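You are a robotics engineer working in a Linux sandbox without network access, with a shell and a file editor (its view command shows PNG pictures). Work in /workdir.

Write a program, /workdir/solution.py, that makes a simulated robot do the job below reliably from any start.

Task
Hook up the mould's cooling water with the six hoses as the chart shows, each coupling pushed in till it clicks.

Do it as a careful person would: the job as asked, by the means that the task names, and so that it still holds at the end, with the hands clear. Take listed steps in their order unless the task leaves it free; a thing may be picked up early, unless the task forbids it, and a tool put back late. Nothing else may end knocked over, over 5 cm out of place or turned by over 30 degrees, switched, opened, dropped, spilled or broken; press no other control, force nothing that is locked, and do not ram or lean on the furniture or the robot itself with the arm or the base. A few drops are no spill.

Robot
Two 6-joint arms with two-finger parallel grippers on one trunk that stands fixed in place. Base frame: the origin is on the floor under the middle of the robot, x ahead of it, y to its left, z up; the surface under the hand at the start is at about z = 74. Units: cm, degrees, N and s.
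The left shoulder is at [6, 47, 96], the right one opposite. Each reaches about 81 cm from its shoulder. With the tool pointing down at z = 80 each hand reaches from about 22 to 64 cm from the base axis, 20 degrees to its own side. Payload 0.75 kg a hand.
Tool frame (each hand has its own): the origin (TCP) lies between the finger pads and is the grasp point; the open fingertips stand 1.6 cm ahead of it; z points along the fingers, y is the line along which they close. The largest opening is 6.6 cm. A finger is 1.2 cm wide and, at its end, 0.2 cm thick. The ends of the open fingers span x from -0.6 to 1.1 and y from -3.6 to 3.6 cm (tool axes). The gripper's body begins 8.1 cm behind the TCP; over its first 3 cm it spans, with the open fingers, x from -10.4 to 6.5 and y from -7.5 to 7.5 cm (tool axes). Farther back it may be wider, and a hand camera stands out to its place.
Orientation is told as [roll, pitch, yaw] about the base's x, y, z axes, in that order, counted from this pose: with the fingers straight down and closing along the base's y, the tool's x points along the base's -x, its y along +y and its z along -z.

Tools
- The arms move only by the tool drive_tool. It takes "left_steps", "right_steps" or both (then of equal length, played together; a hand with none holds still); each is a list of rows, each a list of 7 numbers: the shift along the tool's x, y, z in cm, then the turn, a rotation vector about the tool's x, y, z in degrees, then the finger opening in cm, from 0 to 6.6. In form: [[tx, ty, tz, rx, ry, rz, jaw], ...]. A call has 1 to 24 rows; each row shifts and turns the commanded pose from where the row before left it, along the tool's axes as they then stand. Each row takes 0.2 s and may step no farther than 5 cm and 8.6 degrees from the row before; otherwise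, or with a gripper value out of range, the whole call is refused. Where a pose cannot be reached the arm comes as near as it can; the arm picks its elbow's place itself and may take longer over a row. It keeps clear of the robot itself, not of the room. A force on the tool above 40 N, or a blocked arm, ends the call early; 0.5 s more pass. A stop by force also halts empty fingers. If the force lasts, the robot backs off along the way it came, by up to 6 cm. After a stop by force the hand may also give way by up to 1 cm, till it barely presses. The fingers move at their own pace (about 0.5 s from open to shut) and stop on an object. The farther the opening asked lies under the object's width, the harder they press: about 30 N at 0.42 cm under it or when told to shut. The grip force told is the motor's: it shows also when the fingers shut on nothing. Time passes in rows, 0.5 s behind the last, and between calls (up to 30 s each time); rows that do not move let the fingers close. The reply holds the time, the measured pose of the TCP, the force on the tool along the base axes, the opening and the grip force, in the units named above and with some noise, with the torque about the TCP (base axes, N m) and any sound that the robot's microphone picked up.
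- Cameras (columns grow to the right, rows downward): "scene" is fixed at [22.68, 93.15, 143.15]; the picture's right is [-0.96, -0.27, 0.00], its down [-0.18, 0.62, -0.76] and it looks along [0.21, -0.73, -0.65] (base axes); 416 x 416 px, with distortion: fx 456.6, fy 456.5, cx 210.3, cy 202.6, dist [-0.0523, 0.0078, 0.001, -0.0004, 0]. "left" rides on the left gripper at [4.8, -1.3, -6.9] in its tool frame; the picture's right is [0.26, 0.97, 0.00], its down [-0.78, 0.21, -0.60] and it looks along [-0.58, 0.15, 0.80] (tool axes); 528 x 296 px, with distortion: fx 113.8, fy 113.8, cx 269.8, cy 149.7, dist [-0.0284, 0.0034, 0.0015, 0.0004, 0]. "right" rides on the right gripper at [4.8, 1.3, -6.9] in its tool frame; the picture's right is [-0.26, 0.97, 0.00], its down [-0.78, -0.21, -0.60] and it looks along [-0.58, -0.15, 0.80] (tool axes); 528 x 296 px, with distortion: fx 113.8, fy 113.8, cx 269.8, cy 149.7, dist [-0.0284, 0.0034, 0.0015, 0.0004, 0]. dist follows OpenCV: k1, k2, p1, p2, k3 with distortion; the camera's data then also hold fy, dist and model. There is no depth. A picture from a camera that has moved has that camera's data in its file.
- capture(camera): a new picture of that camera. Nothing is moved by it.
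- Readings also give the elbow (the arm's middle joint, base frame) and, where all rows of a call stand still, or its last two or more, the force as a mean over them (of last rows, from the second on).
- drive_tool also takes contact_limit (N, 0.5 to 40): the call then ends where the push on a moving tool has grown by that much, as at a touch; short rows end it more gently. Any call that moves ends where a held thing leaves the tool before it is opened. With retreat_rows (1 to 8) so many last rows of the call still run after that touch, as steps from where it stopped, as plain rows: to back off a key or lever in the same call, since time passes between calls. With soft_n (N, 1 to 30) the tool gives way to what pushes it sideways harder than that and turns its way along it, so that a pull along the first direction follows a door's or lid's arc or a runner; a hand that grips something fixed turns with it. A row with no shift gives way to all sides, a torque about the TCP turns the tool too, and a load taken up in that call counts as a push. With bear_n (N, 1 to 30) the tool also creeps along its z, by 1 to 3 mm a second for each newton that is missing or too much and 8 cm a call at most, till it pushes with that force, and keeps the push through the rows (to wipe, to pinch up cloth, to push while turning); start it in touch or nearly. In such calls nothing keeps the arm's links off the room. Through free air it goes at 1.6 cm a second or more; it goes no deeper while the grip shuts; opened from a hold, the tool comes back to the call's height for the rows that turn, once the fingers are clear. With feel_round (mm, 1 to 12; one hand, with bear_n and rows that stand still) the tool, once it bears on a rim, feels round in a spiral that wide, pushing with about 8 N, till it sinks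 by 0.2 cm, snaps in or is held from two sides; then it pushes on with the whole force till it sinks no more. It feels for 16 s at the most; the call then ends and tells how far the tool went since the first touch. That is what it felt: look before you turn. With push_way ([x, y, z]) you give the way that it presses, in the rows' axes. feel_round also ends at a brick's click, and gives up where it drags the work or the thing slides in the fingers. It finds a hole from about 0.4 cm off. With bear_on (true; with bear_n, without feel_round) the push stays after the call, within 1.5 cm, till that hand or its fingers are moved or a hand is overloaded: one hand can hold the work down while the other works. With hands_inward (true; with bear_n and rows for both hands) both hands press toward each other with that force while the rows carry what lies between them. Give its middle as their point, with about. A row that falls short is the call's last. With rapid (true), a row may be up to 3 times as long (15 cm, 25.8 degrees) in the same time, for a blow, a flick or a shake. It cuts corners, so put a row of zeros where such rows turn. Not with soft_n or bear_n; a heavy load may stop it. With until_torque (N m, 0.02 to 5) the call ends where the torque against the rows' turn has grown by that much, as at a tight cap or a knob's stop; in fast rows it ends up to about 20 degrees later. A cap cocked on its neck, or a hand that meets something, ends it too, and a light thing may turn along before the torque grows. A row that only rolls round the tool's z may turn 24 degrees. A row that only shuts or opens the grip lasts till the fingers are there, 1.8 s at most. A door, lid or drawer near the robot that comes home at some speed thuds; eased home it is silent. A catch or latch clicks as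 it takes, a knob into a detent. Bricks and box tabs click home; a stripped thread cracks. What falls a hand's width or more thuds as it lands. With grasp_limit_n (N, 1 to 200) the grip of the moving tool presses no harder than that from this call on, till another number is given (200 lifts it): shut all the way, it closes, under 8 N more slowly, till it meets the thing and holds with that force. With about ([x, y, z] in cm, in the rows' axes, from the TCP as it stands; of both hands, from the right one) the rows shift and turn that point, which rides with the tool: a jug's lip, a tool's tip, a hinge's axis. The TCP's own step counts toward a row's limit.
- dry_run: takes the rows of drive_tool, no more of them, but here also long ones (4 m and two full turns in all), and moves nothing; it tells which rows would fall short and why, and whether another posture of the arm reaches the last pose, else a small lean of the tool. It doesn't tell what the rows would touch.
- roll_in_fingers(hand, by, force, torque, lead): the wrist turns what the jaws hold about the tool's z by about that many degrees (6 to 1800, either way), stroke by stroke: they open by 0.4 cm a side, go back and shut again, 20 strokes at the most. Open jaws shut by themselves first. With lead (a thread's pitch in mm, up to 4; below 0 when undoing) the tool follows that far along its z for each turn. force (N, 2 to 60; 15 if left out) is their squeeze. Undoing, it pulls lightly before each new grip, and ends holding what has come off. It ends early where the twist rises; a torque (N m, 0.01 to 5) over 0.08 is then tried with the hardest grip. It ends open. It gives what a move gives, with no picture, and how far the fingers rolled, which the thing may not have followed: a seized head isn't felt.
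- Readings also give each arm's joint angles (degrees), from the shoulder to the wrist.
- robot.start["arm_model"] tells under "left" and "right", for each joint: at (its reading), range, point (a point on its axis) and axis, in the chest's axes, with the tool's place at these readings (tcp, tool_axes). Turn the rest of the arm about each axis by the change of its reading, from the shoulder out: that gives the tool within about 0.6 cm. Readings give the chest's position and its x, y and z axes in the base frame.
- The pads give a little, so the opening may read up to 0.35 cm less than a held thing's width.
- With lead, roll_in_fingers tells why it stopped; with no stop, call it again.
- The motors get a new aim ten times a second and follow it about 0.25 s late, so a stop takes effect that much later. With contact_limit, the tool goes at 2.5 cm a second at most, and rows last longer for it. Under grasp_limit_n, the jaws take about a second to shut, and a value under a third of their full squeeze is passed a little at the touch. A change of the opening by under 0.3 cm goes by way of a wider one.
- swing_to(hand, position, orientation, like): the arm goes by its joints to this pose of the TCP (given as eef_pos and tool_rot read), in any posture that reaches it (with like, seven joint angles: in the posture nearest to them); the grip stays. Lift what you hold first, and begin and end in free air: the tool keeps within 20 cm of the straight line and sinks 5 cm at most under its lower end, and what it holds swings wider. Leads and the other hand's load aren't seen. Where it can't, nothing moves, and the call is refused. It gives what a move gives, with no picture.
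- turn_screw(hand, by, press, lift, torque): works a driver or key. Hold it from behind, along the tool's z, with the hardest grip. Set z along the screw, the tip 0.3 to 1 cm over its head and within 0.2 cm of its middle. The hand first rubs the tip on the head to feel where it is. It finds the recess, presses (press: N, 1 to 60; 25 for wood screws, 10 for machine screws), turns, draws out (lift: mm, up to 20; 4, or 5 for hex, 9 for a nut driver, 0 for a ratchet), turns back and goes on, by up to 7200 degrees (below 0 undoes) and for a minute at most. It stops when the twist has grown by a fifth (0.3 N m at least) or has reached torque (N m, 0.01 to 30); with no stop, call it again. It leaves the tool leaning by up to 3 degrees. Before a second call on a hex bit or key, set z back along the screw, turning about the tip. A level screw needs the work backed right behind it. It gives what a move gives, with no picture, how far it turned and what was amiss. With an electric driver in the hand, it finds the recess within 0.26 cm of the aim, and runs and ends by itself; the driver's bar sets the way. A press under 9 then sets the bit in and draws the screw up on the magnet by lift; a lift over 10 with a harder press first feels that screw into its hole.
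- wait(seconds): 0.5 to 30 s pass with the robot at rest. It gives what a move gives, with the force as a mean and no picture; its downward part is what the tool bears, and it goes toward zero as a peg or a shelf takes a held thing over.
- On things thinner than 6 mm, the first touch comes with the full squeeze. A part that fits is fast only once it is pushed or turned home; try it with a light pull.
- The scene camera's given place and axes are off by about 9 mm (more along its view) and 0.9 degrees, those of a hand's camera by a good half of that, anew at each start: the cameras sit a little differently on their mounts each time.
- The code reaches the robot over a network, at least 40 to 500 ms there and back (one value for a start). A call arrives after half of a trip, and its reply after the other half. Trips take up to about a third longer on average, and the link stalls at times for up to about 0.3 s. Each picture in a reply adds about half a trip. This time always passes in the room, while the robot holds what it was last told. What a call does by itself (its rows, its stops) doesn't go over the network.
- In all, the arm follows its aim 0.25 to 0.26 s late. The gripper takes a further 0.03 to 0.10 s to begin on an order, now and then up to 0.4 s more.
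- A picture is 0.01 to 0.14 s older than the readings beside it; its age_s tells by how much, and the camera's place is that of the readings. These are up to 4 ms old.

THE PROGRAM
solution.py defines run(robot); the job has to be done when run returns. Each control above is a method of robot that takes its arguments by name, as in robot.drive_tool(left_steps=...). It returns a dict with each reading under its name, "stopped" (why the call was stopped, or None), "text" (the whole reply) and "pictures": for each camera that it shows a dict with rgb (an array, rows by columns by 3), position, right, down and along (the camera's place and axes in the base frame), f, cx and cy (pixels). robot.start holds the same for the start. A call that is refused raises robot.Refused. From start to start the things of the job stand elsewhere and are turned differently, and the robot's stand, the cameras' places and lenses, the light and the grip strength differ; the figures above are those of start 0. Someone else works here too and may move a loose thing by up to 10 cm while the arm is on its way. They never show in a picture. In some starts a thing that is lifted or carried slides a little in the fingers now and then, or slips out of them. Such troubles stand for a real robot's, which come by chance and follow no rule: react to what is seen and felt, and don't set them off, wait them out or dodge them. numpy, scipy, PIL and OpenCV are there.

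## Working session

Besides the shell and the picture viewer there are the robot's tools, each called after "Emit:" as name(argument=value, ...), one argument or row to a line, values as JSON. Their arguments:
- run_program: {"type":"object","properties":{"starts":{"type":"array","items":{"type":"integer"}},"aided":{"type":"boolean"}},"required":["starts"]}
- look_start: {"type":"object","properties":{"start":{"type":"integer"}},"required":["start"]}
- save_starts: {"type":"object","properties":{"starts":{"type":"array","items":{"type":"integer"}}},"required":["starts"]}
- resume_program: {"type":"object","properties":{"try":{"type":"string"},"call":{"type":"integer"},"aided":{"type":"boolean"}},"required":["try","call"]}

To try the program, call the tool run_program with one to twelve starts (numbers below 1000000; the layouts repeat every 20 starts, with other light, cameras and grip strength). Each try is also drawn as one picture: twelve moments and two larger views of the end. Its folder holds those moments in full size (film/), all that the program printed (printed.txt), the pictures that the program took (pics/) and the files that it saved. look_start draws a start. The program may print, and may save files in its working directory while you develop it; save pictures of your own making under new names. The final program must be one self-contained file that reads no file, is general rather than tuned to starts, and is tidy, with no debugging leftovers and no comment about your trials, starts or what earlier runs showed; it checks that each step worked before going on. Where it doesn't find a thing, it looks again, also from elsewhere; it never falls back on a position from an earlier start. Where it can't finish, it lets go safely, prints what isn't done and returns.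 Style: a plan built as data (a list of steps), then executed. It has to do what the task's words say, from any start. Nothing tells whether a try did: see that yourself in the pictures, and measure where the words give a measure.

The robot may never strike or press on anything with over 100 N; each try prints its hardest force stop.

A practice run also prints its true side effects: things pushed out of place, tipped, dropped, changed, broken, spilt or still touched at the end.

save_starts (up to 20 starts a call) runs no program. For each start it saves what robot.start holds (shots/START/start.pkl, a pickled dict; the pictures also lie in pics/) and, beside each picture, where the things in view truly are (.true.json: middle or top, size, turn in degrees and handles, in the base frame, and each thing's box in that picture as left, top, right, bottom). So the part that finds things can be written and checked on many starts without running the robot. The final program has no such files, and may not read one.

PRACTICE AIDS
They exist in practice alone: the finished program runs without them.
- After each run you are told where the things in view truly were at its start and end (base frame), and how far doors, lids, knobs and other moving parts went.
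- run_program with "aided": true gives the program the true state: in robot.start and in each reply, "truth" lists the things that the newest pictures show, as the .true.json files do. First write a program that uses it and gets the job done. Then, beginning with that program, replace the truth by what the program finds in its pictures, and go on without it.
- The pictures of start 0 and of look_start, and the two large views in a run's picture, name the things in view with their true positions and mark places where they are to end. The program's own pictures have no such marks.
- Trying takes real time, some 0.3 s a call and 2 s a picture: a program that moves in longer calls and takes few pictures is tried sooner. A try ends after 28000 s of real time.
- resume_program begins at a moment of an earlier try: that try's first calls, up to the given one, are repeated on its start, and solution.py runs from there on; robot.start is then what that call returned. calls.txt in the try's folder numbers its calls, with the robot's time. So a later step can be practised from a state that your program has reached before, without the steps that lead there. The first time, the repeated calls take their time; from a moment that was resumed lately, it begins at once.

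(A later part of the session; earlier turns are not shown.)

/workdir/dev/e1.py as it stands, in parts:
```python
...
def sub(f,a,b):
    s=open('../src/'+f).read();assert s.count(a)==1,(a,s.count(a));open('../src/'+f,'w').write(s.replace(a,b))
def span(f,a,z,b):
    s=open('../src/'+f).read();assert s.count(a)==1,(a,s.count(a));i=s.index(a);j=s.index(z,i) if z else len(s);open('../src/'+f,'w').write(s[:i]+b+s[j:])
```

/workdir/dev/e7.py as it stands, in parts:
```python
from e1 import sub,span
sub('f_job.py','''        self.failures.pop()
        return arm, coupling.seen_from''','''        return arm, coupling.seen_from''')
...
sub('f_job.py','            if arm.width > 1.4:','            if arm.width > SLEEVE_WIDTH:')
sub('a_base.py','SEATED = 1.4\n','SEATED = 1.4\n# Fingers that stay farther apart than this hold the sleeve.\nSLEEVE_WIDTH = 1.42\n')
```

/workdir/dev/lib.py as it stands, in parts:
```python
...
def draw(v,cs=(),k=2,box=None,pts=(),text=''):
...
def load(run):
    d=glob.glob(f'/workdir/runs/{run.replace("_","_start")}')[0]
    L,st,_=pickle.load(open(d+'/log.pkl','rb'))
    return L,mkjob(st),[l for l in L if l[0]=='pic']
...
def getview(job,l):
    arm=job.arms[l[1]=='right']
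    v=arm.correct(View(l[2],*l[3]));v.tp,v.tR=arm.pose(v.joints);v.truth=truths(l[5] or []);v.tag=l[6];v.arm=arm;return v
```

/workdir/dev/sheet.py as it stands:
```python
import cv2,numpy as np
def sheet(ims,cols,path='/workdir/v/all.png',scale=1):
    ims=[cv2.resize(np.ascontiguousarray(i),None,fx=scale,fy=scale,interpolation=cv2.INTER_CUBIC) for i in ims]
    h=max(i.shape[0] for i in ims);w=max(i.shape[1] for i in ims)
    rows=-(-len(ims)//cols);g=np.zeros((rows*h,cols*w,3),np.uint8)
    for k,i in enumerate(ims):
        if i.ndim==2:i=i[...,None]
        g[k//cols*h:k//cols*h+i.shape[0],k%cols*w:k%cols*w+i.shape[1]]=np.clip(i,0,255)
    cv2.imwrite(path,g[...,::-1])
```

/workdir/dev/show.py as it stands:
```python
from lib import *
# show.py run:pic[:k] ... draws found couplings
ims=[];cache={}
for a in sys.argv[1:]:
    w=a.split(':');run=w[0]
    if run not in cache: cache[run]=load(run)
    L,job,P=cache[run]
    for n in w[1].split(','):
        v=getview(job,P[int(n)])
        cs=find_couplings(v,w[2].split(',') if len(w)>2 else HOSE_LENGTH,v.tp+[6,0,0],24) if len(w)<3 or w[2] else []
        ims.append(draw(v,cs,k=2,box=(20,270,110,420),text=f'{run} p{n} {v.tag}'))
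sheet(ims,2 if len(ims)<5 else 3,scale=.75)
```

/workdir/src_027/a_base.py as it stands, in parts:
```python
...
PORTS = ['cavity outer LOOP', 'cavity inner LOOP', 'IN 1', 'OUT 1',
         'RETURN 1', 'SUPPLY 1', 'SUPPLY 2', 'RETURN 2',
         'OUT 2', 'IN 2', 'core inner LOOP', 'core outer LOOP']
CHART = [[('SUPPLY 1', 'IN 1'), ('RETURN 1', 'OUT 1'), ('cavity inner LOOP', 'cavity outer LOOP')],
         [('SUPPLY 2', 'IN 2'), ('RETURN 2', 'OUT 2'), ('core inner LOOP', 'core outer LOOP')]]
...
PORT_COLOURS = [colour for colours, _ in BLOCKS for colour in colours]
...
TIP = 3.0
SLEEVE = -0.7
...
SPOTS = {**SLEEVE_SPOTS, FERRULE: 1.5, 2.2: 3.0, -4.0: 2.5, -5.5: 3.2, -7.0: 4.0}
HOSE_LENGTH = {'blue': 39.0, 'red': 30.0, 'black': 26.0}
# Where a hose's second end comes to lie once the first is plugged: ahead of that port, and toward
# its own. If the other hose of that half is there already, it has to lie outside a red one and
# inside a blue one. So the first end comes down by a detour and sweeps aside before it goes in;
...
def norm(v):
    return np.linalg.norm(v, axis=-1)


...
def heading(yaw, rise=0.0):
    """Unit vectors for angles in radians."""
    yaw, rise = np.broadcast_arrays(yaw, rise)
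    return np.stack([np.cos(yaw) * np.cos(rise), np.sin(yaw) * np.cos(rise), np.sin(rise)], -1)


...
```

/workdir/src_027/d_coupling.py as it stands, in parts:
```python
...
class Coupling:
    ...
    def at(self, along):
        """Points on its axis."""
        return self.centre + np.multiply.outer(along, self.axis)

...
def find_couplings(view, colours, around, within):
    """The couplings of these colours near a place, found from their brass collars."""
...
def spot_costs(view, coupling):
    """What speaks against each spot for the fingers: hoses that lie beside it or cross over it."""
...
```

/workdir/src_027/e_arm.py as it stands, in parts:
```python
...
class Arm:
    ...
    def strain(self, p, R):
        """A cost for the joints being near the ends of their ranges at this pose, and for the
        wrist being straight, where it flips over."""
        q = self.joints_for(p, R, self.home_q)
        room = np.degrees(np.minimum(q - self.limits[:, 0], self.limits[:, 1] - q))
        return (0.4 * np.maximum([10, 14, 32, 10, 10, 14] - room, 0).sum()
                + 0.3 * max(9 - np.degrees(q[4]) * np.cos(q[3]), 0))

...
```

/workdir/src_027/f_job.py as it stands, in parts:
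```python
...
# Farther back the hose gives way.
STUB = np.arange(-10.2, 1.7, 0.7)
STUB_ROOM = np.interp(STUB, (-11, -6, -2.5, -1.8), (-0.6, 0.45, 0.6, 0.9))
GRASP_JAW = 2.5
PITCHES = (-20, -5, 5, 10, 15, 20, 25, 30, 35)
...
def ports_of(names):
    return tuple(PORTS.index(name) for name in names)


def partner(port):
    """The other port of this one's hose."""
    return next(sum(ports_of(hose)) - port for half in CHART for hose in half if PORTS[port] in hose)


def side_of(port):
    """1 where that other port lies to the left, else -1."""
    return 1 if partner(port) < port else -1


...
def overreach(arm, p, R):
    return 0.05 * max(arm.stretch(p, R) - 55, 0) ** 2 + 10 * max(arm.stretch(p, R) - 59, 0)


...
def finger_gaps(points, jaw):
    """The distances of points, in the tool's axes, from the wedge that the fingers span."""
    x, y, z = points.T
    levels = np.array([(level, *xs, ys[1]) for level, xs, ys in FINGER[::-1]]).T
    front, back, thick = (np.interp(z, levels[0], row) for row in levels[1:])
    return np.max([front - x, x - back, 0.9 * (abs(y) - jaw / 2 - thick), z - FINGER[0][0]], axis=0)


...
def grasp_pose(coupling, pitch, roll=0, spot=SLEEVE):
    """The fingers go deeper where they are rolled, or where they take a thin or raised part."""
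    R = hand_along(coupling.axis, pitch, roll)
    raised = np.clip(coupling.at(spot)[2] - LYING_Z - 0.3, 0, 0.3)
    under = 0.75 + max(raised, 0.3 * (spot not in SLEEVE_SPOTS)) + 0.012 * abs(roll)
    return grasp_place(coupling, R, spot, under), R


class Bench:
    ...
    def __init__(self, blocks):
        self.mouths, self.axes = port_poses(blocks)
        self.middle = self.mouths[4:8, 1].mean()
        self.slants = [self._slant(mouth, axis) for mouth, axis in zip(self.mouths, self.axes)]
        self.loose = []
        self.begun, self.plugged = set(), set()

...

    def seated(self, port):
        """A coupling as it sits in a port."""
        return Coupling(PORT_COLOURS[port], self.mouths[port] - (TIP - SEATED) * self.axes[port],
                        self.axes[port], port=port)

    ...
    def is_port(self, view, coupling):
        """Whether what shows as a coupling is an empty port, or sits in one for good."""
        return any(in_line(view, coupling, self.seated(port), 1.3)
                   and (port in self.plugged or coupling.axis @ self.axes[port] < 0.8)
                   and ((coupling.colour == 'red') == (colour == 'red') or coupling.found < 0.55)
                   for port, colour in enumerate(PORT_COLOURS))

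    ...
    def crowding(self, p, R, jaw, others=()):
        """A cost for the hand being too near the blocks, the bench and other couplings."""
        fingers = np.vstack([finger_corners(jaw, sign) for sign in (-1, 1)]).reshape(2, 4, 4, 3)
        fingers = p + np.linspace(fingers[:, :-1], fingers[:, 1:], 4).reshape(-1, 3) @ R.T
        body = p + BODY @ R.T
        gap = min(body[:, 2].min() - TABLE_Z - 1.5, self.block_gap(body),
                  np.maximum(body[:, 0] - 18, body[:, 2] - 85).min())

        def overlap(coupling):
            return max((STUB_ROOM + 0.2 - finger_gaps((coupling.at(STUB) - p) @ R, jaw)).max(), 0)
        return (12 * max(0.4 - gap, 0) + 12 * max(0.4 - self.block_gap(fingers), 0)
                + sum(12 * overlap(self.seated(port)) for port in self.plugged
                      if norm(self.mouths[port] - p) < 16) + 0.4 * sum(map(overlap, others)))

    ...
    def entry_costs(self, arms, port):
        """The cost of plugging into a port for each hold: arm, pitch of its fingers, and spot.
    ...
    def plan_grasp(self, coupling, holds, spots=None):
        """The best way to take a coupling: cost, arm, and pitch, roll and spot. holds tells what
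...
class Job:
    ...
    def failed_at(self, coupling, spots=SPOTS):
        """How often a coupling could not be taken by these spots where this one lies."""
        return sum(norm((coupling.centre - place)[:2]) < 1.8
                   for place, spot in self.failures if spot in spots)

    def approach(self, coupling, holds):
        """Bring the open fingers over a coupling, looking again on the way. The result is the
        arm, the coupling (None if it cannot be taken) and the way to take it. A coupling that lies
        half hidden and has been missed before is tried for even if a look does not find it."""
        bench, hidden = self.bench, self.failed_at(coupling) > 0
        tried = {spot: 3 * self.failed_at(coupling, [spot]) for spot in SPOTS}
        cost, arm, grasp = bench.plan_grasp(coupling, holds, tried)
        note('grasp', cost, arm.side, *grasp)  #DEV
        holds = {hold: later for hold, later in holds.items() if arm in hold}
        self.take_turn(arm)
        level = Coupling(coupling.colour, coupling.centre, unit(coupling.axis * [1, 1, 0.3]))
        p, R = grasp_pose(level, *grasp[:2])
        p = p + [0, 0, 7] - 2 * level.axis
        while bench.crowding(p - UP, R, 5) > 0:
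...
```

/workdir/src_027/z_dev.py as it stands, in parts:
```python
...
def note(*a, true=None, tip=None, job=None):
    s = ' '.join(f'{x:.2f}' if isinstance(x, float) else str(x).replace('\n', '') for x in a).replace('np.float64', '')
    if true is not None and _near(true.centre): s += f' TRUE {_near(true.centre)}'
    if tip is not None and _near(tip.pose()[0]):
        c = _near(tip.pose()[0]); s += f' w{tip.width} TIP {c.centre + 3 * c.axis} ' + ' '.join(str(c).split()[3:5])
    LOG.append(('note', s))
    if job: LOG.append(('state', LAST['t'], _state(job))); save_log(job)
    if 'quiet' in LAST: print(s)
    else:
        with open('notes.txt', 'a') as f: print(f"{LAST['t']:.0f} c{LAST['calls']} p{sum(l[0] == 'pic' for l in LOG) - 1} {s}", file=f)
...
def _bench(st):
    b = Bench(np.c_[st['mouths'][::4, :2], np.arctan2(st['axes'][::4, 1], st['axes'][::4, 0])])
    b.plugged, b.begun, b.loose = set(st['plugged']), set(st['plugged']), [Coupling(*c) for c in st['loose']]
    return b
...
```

```bash
cd /workdir/dev && awk '$1>=470 && $1<=560' ../runs/027_start120/notes.txt | grep -v doubt | cut -c1-170; cat > brk.py <<'E'
from lib import *
run,n,port=sys.argv[1],int(sys.argv[2]),int(sys.argv[3])
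L,job,P=load(run);i=L.index(P[n]) if 0 else next(i for i,l in enumerate(L) if l is P[n])
st=[l for l in L[:i] if l[0]=='state'][-1][2];b=_bench(st)
v=getview(job,P[n]);cs=[c for c in find_couplings(v,[PORT_COLOURS[port]],v.tp+[4,0,0],9) if not b.is_port(v,c)];print(cs)
c=cs[0];sc=spot_costs(v,c);print({k:round(float(x),1) for k,x in sc.items()})
h=b.entry_costs(job.arms,port)
for arm in job.arms:
  print(arm.side,'entry',[(p,round(h[arm,p,SLEEVE],1)) for p in PITCHES])
  for s in SPOTS:
    k,_,g=b.plan_grasp(c,{x:0 for x in h if x[0] is arm and x[2]==s});p,R=grasp_pose(c,*g)
    print('  ',g,'k%.1f crowd %.1f reach %.1f strain %.1f'%(k,b.crowding(p,R,2.5),overreach(arm,p,R),arm.strain(p,R)))
E
python3 brk.py 027_120 57 8 | sed 's/np.float64//g'; python3 show.py 027_120:56,57,58,66:red
```

```text
471 c260 p55 released [ 4.7  6.  -1.2] w2.54 TIP [54.4   3.7  78.25] y0 r1
476 c263 p56 choices [d(50.91 -2.44 74.92 y3 r-0 f0.76)]
476 c263 p56 === plug 8 d(50.91 -2.44 74.92 y3 r-0 f0.76)
476 c263 p56 grasp 9.23 right 30 0 -7.00
481 c265 p57 hover d(51.19 -2.34 75.03 y3 r-3 f0.92) TRUE u(51.30 -2.20 74.90 y4 r0 f1.00)
481 c265 p57 grasp 12.97 35 6 spot -7.00
484 c267 p58 near d(51.23 -2.32 74.96 y3 r0 f0.79) TRUE u(51.30 -2.20 74.90 y4 r0 f1.00)
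489 c270 p58 down [0.33 0.31 1.11] [-7.2 -7.5 14.2]
491 c271 p58 width 0.03 [-1.6 -3.3  3.5] 26.10
492 c272 p58 FAILED 8
497 c275 p59 choices [d(49.37 -3.40 76.24 y-2 r-3 f0.71)]
497 c275 p59 === plug 8 d(49.37 -3.40 76.24 y-2 r-3 f0.71)
497 c275 p59 grasp 8.59 right 15 0 -7.00
503 c277 p60 hover d(50.94 -3.42 75.09 y-2 r-4 f0.92) TRUE u(51.00 -3.30 74.90 y-1 r0 f1.00)
503 c277 p60 grasp 13.37 35 0 spot -7.00
506 c279 p61 near d(51.04 -3.40 74.96 y-2 r-0 f0.77) TRUE u(51.00 -3.30 74.90 y-1 r0 f1.00)
510 c281 p61 down [0.27 0.41 1.14] [-4.5 -7.3 12.3]
512 c282 p61 width 0.00 [5.5 5.2 0.7] 23.20
513 c283 p61 FAILED 8
518 c286 p62 choices [d(51.11 -3.77 74.70 y-5 r0 f0.76)]
518 c286 p62 === plug 8 d(51.11 -3.77 74.70 y-5 r0 f0.76)
518 c286 p62 grasp 15.23 right 30 0 -7.00
524 c288 p63 hover d(51.15 -3.58 75.04 y-5 r-3 f0.92) TRUE u(51.20 -3.50 74.90 y-5 r0 f1.00)
524 c288 p63 grasp 19.10 35 6 spot -7.00
527 c290 p64 near d(51.10 -3.57 75.04 y-5 r-0 f0.70) TRUE u(51.20 -3.50 74.90 y-5 r0 f1.00)
531 c292 p64 down [0.13 0.41 1.11] [-5.6 -6.8 11.5]
532 c293 p64 width 0.02 [ 1.9  2.  -1.1] 25.50
534 c294 p64 FAILED 8
539 c297 p65 choices [d(51.27 -1.74 74.85 y5 r-0 f0.69)]
539 c297 p65 === plug 8 d(51.27 -1.74 74.85 y5 r-0 f0.69)
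539 c297 p65 grasp 11.01 right 25 -6 -0.70
544 c299 p66 hover d(51.50 -1.70 75.05 y4 r-3 f0.96) TRUE u(51.60 -1.50 74.90 y5 r0 f1.00)
544 c299 p66 grasp 9.59 30 -6 spot -0.70
546 c301 p67 near d(51.52 -1.69 75.05 y3 r-3 f0.90) TRUE u(51.60 -1.50 74.90 y5 r0 f1.00)
551 c303 p67 down [0.24 0.11 0.24] [ -8.4 -10.7   2.2]
552 c304 p67 width 1.65 [-3.6 -3.8  0.2] 32.70
556 c306 p68 held [-0.08  0.04  1.73] [ 0.54 31.28] 0.75 d(50.59 -0.75 78.66 y-27 r-1 f1.00) TRUE u(50.40 -0.70 78.60 y-25 r1 f1.00)
556 c306 p68 port [0.  0.  0.1] 0.88 [56.5  -4.95 78.23]
556 c306 p68 entry 0.65 5.16
558 c308 p69 held [-0.08  0.04  1.68] [ 0.33 31.16] 0.73 d(51.31 -1.16 78.59 y-23 r-0 f1.00) TRUE u(51.20 -1.10 78.50 y-21 r1 f1.00)
558 c308 p69 port [-0.    0.    0.08] 0.94 [56.45 -4.97 78.23]Traceback (most recent call last):
  File "/workdir/dev/brk.py", line 4, in <module>
    st=[l for l in L[:i] if l[0]=='state'][-1][2];b=_bench(st)
                                                    ^^^^^^
NameError: name '_bench' is not defined. Did you mean: 'Bench'?
```

View /workdir/v/all.png

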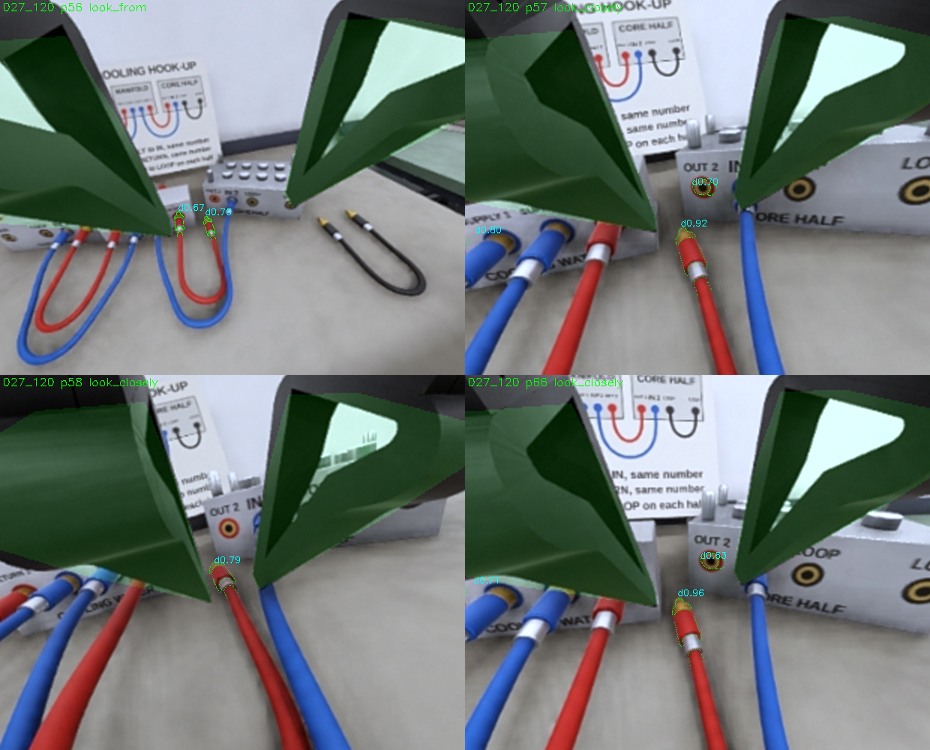

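```bash
cd /workdir/dev && sed -i 's/b=_bench(st)/b=mkjob(st).bench/' brk.py && python3 brk.py 027_120 57 8 | sed 's/np.float64//g'; python3 brk.py 027_120 66 8 | sed 's/np.float64//g' | grep -A3 -E "right|^\{"; grep -n "FINGER" -A6 ../src/b_view.py | head -40
```

```text
[d(51.19 -2.34 75.03 y3 r-3 f0.92)]
{-0.7: 0.0, -1.2: 0.0, 0.1: 0.0, -2.65: 0.0, 2.2: 11.5, -4.0: 0.0, -5.5: 0.0, -7.0: 2.0}
left entry [(-20, 25.0), (-5, 25.0), (5, 25.0), (10, 25.0), (15, 25.0), (20, 25.0), (25, 25.0), (30, (16.5)), (35, (8.3))]
   (25, -12, -0.7) k8.6 crowd 2.9 reach 0.6 strain 4.0
   (25, -20, -1.2) k10.9 crowd 6.4 reach 0.1 strain 1.3
   (25, -12, 0.1) k8.7 crowd 0.0 reach 1.3 strain 4.7
   (20, -20, -2.65) k12.1 crowd 6.3 reach 0.1 strain 1.4
   (35, -12, 2.2) k25.2 crowd 13.9 reach 0.8 strain 5.2
   (15, -20, -4.0) k12.6 crowd 6.0 reach 0.1 strain 1.3
   (20, -20, -5.5) k13.4 crowd 7.4 reach 0.0 strain 0.0
   (35, -12, -7.0) k8.0 crowd 1.7 reach 0.0 strain 0.0
right entry [(-20, 25.0), (-5, (23.9)), (5, (1.2)), (10, (0.9)), (15, (0.9)), (20, (0.8)), (25, (0.8)), (30, (1.0)), (35, (1.7))]
   (30, -6, -0.7) k13.4 crowd 8.7 reach 0.4 strain 3.2
   (35, -12, -1.2) k14.9 crowd 7.7 reach 0.4 strain 3.7
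   (30, -6, 0.1) k13.5 crowd 6.4 reach 0.6 strain 3.9
   (30, -12, -2.65) k17.3 crowd 9.7 reach 0.5 strain 3.8
   (35, -6, 2.2) k22.6 crowd 12.2 reach 0.7 strain 5.0
   (25, -6, -4.0) k19.5 crowd 14.1 reach 0.2 strain 1.9
   (35, 0, -5.5) k18.4 crowd 13.9 reach 0.0 strain 0.0
   (35, 6, -7.0) k6.6 crowd 1.0 reach 0.0 strain 0.0
{-0.7: 0.2, -1.2: 0.0, 0.1: 1.0, -2.65: 0.0, 2.2: 3.0, -4.0: 0.0, -5.5: 0.0, -7.0: 0.0}
left entry [(-20, 25.0), (-5, 25.0), (5, 25.0), (10, 25.0), (15, 25.0), (20, 25.0), (25, 25.0), (30, (16.5)), (35, (8.3))]
   (30, -12, -0.7) k7.5 crowd 2.7 reach 0.4 strain 3.0
   (25, -12, -1.2) k8.1 crowd 2.0 reach 0.5 strain 3.3
--
right entry [(-20, 25.0), (-5, (23.9)), (5, (1.2)), (10, (0.9)), (15, (0.9)), (20, (0.8)), (25, (0.8)), (30, (1.0)), (35, (1.7))]
   (30, -6, -0.7) k9.2 crowd 3.4 reach 0.6 strain 4.1
   (25, 0, -1.2) k12.3 crowd 7.3 reach 0.4 strain 3.0
   (30, -6, 0.1) k11.0 crowd 1.4 reach 2.1 strain 5.0
8:FINGER = [(1.6, (-0.05, 0.8), (0.03, 0.3)), (-1.0, (-0.95, 1.35), (0.27, 1.4)),
9-          (-3.5, (-1.7, 1.9), (0.55, 2.8)), (-5.5, (-2.0, 2.2), (0.9, 3.6))]
10-# The finger's edges that a hand camera sees: two points on each and the way outward.
11:FINGER_EDGES = np.array([[(-0.15, 0.04, 1.2), (-1.33, 0.37, -2.0), (0, -1, 0)],
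12-                         [(0.89, 0.53, 1.2), (1.3, 1.36, -0.8), (1, 1, 0)]])
13-
14-
15-class View:
16-    """A hand camera's picture, balanced on the table's colour, with the camera's pose."""
17-
--
78:    return np.array([(x, sign * (width / 2 + y), z) for z, xs, ys in FINGER
79-                     for x in xs for y in ys])
80-
81-
82-def edge_offsets(view, points, normals, tints, reach):
83-    """For outline points: how many pixels away their edge is, its clearness, and cm per pixel."""
84-    size = 0.01 / (norm(view.pixel(points + 0.01 * normals) - view.pixel(points)) + 1e-6)
--
139:        for sign, (start, end, outward) in itertools.product((-1, 1), FINGER_EDGES):
140-            line = (np.linspace(start, end, 12) + [0, view.width / 2, 0]) * [1, sign, 1]
141-            across = unit(np.cross(line[-1] - line[0], line - eye))
142-            points.append(line)
143-            normals.append(across * np.sign(across @ (outward * [1, sign, 1]))[:, None])
144-        return np.vstack(points), np.vstack(normals), np.tile(TINT['black'], (48, 1))
145-
```

```bash
cd /workdir/dev && cat > ela.py <<'E'
from lib import *
def loop(one,other,n=24,extra=0):
    step=(HOSE_LENGTH[one.colour]+extra)/n
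    way=np.sign(np.cross(one.axis,one.centre-other.centre)[2])
    rest=way*np.clip((np.arange(n+2)-(n+1)/2)*step/3.6+np.pi/2,0,np.pi)
    first,last=(np.arctan2(c.axis[1],c.axis[0]) for c in (one,other))
    def points(b): return one.at(-3)-step*np.cumsum(heading(b+rest[1:-1]),axis=0)
    b=least_squares(lambda b:np.r_[np.diff(np.r_[first,b,last]),points(b)[-1]-other.at(-3)],np.linspace(first,last,n)).x
    return points(b)
ims=[]
for run in sys.argv[1:]:
    L,job,P=load(run);b=job.bench
    n=[i for i,l in enumerate(P) if l[6]=='look_from'];
    for k in n[-5:-4]:
        v=getview(job,P[k]);pts=[]
        for half in CHART:
            for h in half[:2]:
                p,q=ports_of(h);X=loop(b.seated(p),b.seated(q));X[:,2]-=(2.0 if PORT_COLOURS[p]=='blue' else 1.2)*np.sin(np.linspace(0,np.pi,len(X)+1)[1:])**2;pts.append(X)
        ims.append(draw(v,[],k=2,box=(60,296,60,470),pts=pts,text=run))
sheet(ims,2,scale=.8)
E
python3 ela.py 027_120 024_119 027_137 027_107
```

```text
(no output)
```

View /workdir/v/all.png

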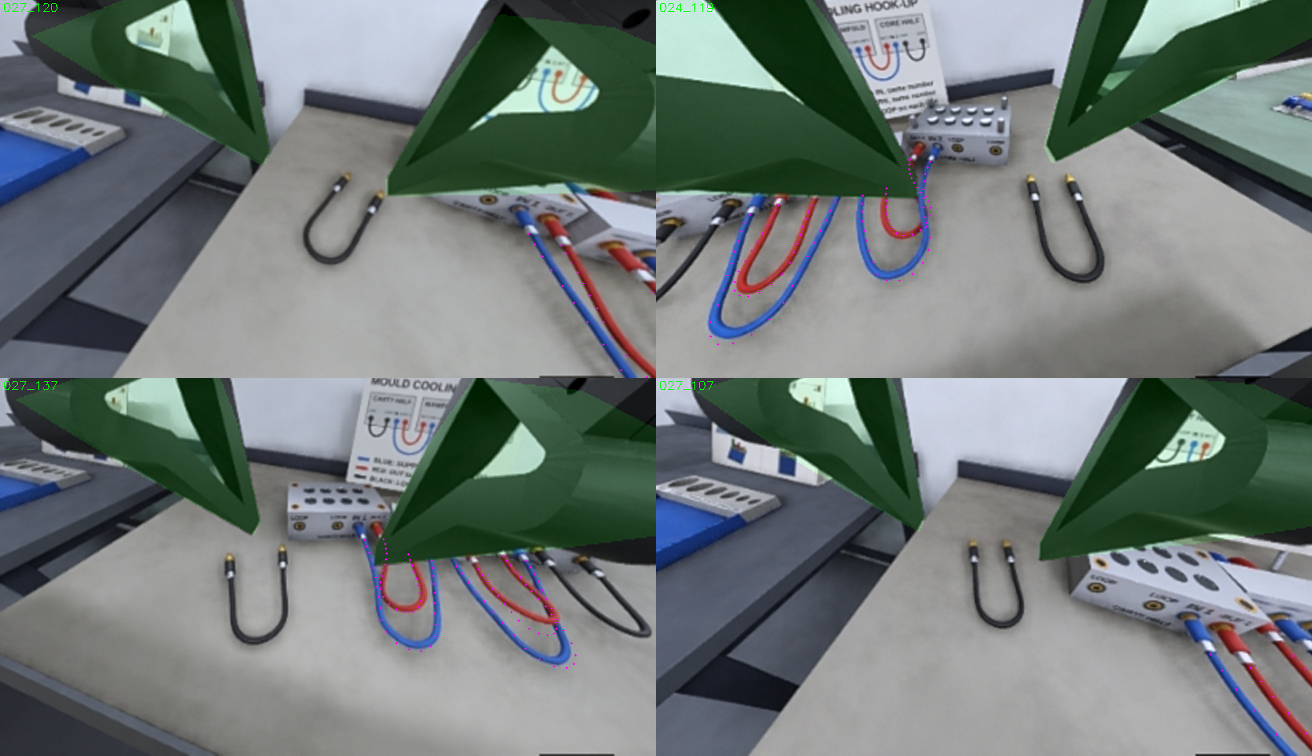

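```bash
cd /workdir/dev && cat > e8.py <<'E'
from e1 import sub,span
span('f_job.py','STUB = np.arange','GRASP_JAW =','''STUB = np.arange(-15.1, 1.7, 0.7)
STUB_ROOM = np.interp(STUB, (-7.5, -4.5, -2.5, -1.8), (-0.7, 0.2, 0.6, 0.9))
''')
sub('a_base.py',"'black': 26.0}\n","'black': 26.0}\nHOSE_BEND = 3.6\n")
sub('f_job.py','''        self.loose = []
''','''        self.stubs = [self._stub(port) for port in range(len(PORTS))]
        self.loose = []
''')
sub('f_job.py','''    def seated(self, port):''','''    def _stub(self, port):
        """The places along a plugged coupling and its hose, which bends as little as it can from
        the U that it is at rest, and sags."""
        one, other = self.seated(port), self.seated(partner(port))
        length = HOSE_LENGTH[one.colour]
        along, step = np.linspace(0, length, 21, retstep=True)
        rest = np.clip((along[1:] - (length + step) / 2) / HOSE_BEND + np.pi / 2, 0, np.pi)
        first, last = (np.arctan2(c.axis[1], c.axis[0]) for c in (one, other))

        def hose(yaws):
            return one.at(-3) - step * np.cumsum(heading(yaws - side_of(port) * rest), axis=0)

        def misfit(yaws):
            return np.r_[np.diff(np.r_[first, yaws, last]), hose(yaws)[-1] - other.at(-3)]
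        points = np.vstack([one.at([TIP, -3]), hose(least_squares(misfit, 0 * rest).x)])
        points[1:, 2] -= 0.045 * length * np.sin(np.pi * along / length) ** 2
        return np.transpose([np.interp(-3 - STUB, np.r_[-3 - TIP, along], row) for row in points.T])

    def seated(self, port):''')
sub('f_job.py','''        def overlap(coupling):
            return max((STUB_ROOM + 0.2 - finger_gaps((coupling.at(STUB) - p) @ R, jaw)).max(), 0)''','''        def overlap(stub):
            return max((STUB_ROOM + 0.2 - finger_gaps((stub - p) @ R, jaw)).max(), 0)''')
sub('f_job.py','''                + sum(12 * overlap(self.seated(port)) for port in self.plugged
                      if norm(self.mouths[port] - p) < 16) + 0.4 * sum(map(overlap, others)))''','''                + 12 * sum(overlap(self.stubs[port]) for port in self.plugged
                           if norm(self.mouths[port] - p) < 20)
                + 0.4 * sum(overlap(other.at(STUB)) for other in others))''')
sub('f_job.py',"tried = {spot: 3 * self.failed_at(coupling, [spot]) for spot in SPOTS}","tried = {spot: 4 * self.failed_at(coupling, [spot]) for spot in SPOTS}")
E
python3 e8.py; python3 - <<'E'
from lib import *
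L,job,P=load('027_120');b=job.bench
print(np.c_[STUB,b.stubs[9],b.seated(9).at(STUB),b.stubs[6]][::3])
E
for a in "027_120 57 8" "027_124 61 7" "027_128 58 3" "026_115 32 2" "026_136 75 9" "024_104 31 9"; do echo $a; python3 brk.py $a | sed 's/np.float64//g' | grep -vE "entry|k[2-9][0-9]\.|k[0-9]{3}"; done
```

```text
[[-15.1   38.63  -3.57  77.    39.48  -1.16  78.2   36.72   4.95  77.  ]
 [-13.    40.72  -3.77  77.29  41.35  -2.12  78.2   38.7    5.66  77.29]
 [-10.9   42.79  -4.13  77.58  43.22  -3.08  78.2   40.69   6.31  77.58]
 [ -8.8   44.83  -4.64  77.84  45.09  -4.03  78.2   42.71   6.89  77.84]
 [ -6.7   46.83  -5.27  78.05  46.96  -4.99  78.2   44.76   7.35  78.05]
 [ -4.6   48.79  -6.03  78.16  48.83  -5.94  78.2   46.84   7.67  78.16]
 [ -2.5   50.7   -6.9   78.2   50.7   -6.9   78.2   48.93   7.81  78.2 ]
 [ -0.4   52.57  -7.86  78.2   52.57  -7.86  78.2   51.03   7.81  78.2 ]
 [  1.7   54.44  -8.81  78.2   54.44  -8.81  78.2   53.13   7.82  78.2 ]]
027_120 57 8
[d(51.19 -2.34 75.03 y3 r-3 f0.92)]
{-0.7: 0.0, -1.2: 0.0, 0.1: 0.0, -2.65: 0.0, 2.2: 11.5, -4.0: 0.0, -5.5: 0.0, -7.0: 2.0}
   (35, -12, -0.7) k4.8 crowd 0.0 reach 0.2 strain 2.7
   (35, -12, -1.2) k5.6 crowd 0.0 reach 0.2 strain 2.4
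   (35, -12, 0.1) k7.0 crowd 0.0 reach 0.3 strain 3.2
   (35, -20, -2.65) k5.7 crowd 0.0 reach 0.0 strain 0.4
   (25, -20, -4.0) k5.6 crowd 0.0 reach 0.0 strain 0.1
   (25, -12, -5.5) k5.8 crowd 0.0 reach 0.1 strain 1.0
   (15, -20, -7.0) k6.7 crowd 0.0 reach 0.0 strain 0.0
   (30, -6, -0.7) k5.6 crowd 0.9 reach 0.4 strain 3.2
   (25, -6, -1.2) k6.6 crowd 0.0 reach 0.7 strain 4.1
   (30, -6, 0.1) k7.9 crowd 0.8 reach 0.6 strain 3.9
   (30, -6, -2.65) k6.4 crowd 1.6 reach 0.2 strain 2.0
   (25, -6, -4.0) k5.9 crowd 0.4 reach 0.2 strain 1.9
   (25, -12, -5.5) k7.8 crowd 0.0 reach 0.3 strain 2.7
   (30, -12, -7.0) k9.2 crowd 2.4 reach 0.0 strain 0.9
027_124 61 7
[d(48.75 -15.84 75.15 y-4 r-9 f0.94)]
{-0.7: 2.3, -1.2: 0.2, 0.1: 8.3, -2.65: 0.0, 2.2: 15.7, -4.0: 0.0, -5.5: 0.0, -7.0: 0.0}
   (30, 20, -0.7) k2.3 crowd 0.0 reach 0.0 strain 0.0
   (30, 12, -1.2) k2.8 crowd 0.3 reach 0.0 strain 0.0
   (35, 20, 0.1) k4.7 crowd 0.0 reach 0.0 strain 0.4
   (25, 12, -2.65) k3.0 crowd 0.0 reach 0.0 strain 0.0
   (15, 6, -4.0) k3.0 crowd 0.0 reach 0.0 strain 0.0
   (15, 0, -5.5) k3.3 crowd 0.0 reach 0.0 strain 0.0
   (15, 0, -7.0) k4.1 crowd 0.0 reach 0.0 strain 0.0
027_128 58 3
[d(56.91 6.13 74.80 y-6 r-1 f0.91)]
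{-0.7: 1.0, -1.2: 1.0, 0.1: 3.1, -2.65: 0.0, 2.2: 0.0, -4.0: 0.0, -5.5: 0.0, -7.0: 0.0}
   (30, -12, -0.7) k3.4 crowd 0.0 reach 0.0 strain 0.0
   (30, -12, -1.2) k4.4 crowd 0.0 reach 0.0 strain 0.0
   (30, -12, 0.1) k10.6 crowd 5.4 reach 0.0 strain 0.6
   (30, -6, -2.65) k4.3 crowd 0.0 reach 0.0 strain 0.0
   (30, 0, -4.0) k4.2 crowd 0.0 reach 0.0 strain 0.0
   (25, 0, -5.5) k4.2 crowd 0.0 reach 0.0 strain 0.0
   (20, 0, -7.0) k4.6 crowd 0.0 reach 0.0 strain 0.0
   (35, 28, -4.0) k18.3 crowd 3.6 reach 0.6 strain 5.1
   (30, 28, -5.5) k14.0 crowd 0.1 reach 0.4 strain 4.2
   (30, 28, -7.0) k13.4 crowd 0.0 reach 0.2 strain 3.3
026_115 32 2
[u(46.09 14.47 74.77 y25 r0 f0.67)]
{-0.7: 2.9, -1.2: 2.9, 0.1: 2.5, -2.65: 3.1, 2.2: 0.8, -4.0: 3.4, -5.5: 4.7, -7.0: 5.1}
   (5, -28, -0.7) k7.8 crowd 3.4 reach 0.0 strain 0.0
   (5, -28, -1.2) k8.8 crowd 3.4 reach 0.0 strain 0.0
   (10, -28, 0.1) k10.8 crowd 4.3 reach 0.0 strain 0.7
   (5, -28, -2.65) k13.5 crowd 5.8 reach 0.0 strain 0.2
   (10, -28, 2.2) k17.1 crowd 7.7 reach 0.0 strain 0.2
   (10, -6, -4.0) k12.6 crowd 8.6 reach 0.0 strain 0.0
   (20, 12, -5.5) k12.0 crowd 7.0 reach 0.0 strain 0.0
   (20, 20, -7.0) k11.3 crowd 4.3 reach 0.0 strain 0.0
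   (35, 20, -4.0) k18.9 crowd 8.5 reach 0.2 strain 3.4
   (35, 20, -5.5) k16.7 crowd 7.2 reach 0.0 strain 2.1
   (30, 20, -7.0) k13.1 crowd 4.0 reach 0.0 strain 1.6
026_136 75 9
[u(51.65 -28.78 77.00 y-27 r-6 f0.44)]
{-0.7: 2.9, -1.2: 3.2, 0.1: 3.1, -2.65: 4.7, 2.2: 0.2, -4.0: 4.9, -5.5: 3.1, -7.0: 1.5}
   (25, -6, -0.7) k1.8 crowd 0.8 reach 0.0 strain 0.0
   (30, -6, -1.2) k3.2 crowd 0.7 reach 0.0 strain 0.0
   (30, -12, 0.1) k5.0 crowd 1.8 reach 0.0 strain 0.0
   (15, 0, -2.65) k1.8 crowd 0.0 reach 0.0 strain 0.0
   (15, 20, 2.2) k6.2 crowd 0.1 reach 0.0 strain 0.0
   (15, 0, -4.0) k2.6 crowd 0.0 reach 0.0 strain 0.0
   (15, 0, -5.5) k3.3 crowd 0.0 reach 0.0 strain 0.0
   (15, 0, -7.0) k4.1 crowd 0.0 reach 0.0 strain 0.0
024_104 31 9
[u(46.35 -24.92 74.96 y-28 r-3 f0.88)]
{-0.7: 2.3, -1.2: 0.0, 0.1: 2.5, -2.65: 2.5, 2.2: 4.6, -4.0: 3.6, -5.5: 5.1, -7.0: 5.6}
   (10, 28, -0.7) k7.8 crowd 2.6 reach 0.0 strain 1.4
   (10, 28, -1.2) k9.9 crowd 3.6 reach 0.0 strain 1.5
   (10, 28, 0.1) k8.5 crowd 2.1 reach 0.0 strain 1.2
   (10, 28, -2.65) k17.0 crowd 7.7 reach 0.0 strain 2.0
   (20, 28, 2.2) k14.1 crowd 2.0 reach 0.0 strain 3.5
   (30, -6, -4.0) k14.6 crowd 10.4 reach 0.0 strain 0.0
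   (25, -6, -5.5) k11.4 crowd 7.0 reach 0.0 strain 0.0
   (20, -28, -7.0) k10.4 crowd 1.3 reach 0.0 strain 0.0
```

```bash
cd /workdir && ls && wc -l src/*.py && cat build.py && diff -r src src_027 | head -150
```

```text
build.py
dev
pics
resume.txt
runs
shots
solution.py
src
src_018
src_021
src_022
src_023
src_024
src_026
src_027
start0
v
  102 src/a_base.py
  154 src/b_view.py
  149 src/c_ports.py
  237 src/d_coupling.py
  205 src/e_arm.py
  979 src/f_job.py
   48 src/z_dev.py
 1874 total
import glob,sys,re
final='final' in sys.argv
out=''
for f in sorted(glob.glob('/workdir/src/[a-y]_*.py')): out+=open(f).read()
if final:
    lines=[]
    for l in out.split('\n'):
        if '#DEV' in l:
            rest=l.split('#DEV')[1].strip()
            if rest: lines.append(re.match(' *',l).group()+rest)
        else: lines.append(l)
    out='\n'.join(lines)
else:
    out+=open('/workdir/src/z_dev.py').read()+'\n'.join(a for a in sys.argv[1:])+'\n'
compile(out,'solution.py','exec');open('/workdir/solution.py','w').write(out);print(len(out.split('\n')),'lines')
diff -r src/a_base.py src_027/a_base.py
51d50
< HOSE_BEND = 3.6
diff -r src/f_job.py src_027/f_job.py
9,10c9,10
< STUB = np.arange(-15.1, 1.7, 0.7)
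< STUB_ROOM = np.interp(STUB, (-7.5, -4.5, -2.5, -1.8), (-0.7, 0.2, 0.6, 0.9))
---
> STUB = np.arange(-10.2, 1.7, 0.7)
> STUB_ROOM = np.interp(STUB, (-11, -6, -2.5, -1.8), (-0.6, 0.45, 0.6, 0.9))
90d89
<         self.stubs = [self._stub(port) for port in range(len(PORTS))]
99,116d97
<     def _stub(self, port):
<         """The places along a plugged coupling and its hose, which bends as little as it can from
<         the U that it is at rest, and sags."""
<         one, other = self.seated(port), self.seated(partner(port))
<         length = HOSE_LENGTH[one.colour]
<         along, step = np.linspace(0, length, 21, retstep=True)
<         rest = np.clip((along[1:] - (length + step) / 2) / HOSE_BEND + np.pi / 2, 0, np.pi)
<         first, last = (np.arctan2(c.axis[1], c.axis[0]) for c in (one, other))
< 
<         def hose(yaws):
<             return one.at(-3) - step * np.cumsum(heading(yaws - side_of(port) * rest), axis=0)
< 
<         def misfit(yaws):
<             return np.r_[np.diff(np.r_[first, yaws, last]), hose(yaws)[-1] - other.at(-3)]
<         points = np.vstack([one.at([TIP, -3]), hose(least_squares(misfit, 0 * rest).x)])
<         points[1:, 2] -= 0.045 * length * np.sin(np.pi * along / length) ** 2
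<         return np.transpose([np.interp(-3 - STUB, np.r_[-3 - TIP, along], row) for row in points.T])
< 
174,175c155,156
<         def overlap(stub):
<             return max((STUB_ROOM + 0.2 - finger_gaps((stub - p) @ R, jaw)).max(), 0)
---
>         def overlap(coupling):
>             return max((STUB_ROOM + 0.2 - finger_gaps((coupling.at(STUB) - p) @ R, jaw)).max(), 0)
177,179c158,159
<                 + 12 * sum(overlap(self.stubs[port]) for port in self.plugged
<                            if norm(self.mouths[port] - p) < 20)
<                 + 0.4 * sum(overlap(other.at(STUB)) for other in others))
---
>                 + sum(12 * overlap(self.seated(port)) for port in self.plugged
>                       if norm(self.mouths[port] - p) < 16) + 0.4 * sum(map(overlap, others)))
727c707
<         tried = {spot: 4 * self.failed_at(coupling, [spot]) for spot in SPOTS}
---
>         tried = {spot: 3 * self.failed_at(coupling, [spot]) for spot in SPOTS}
```

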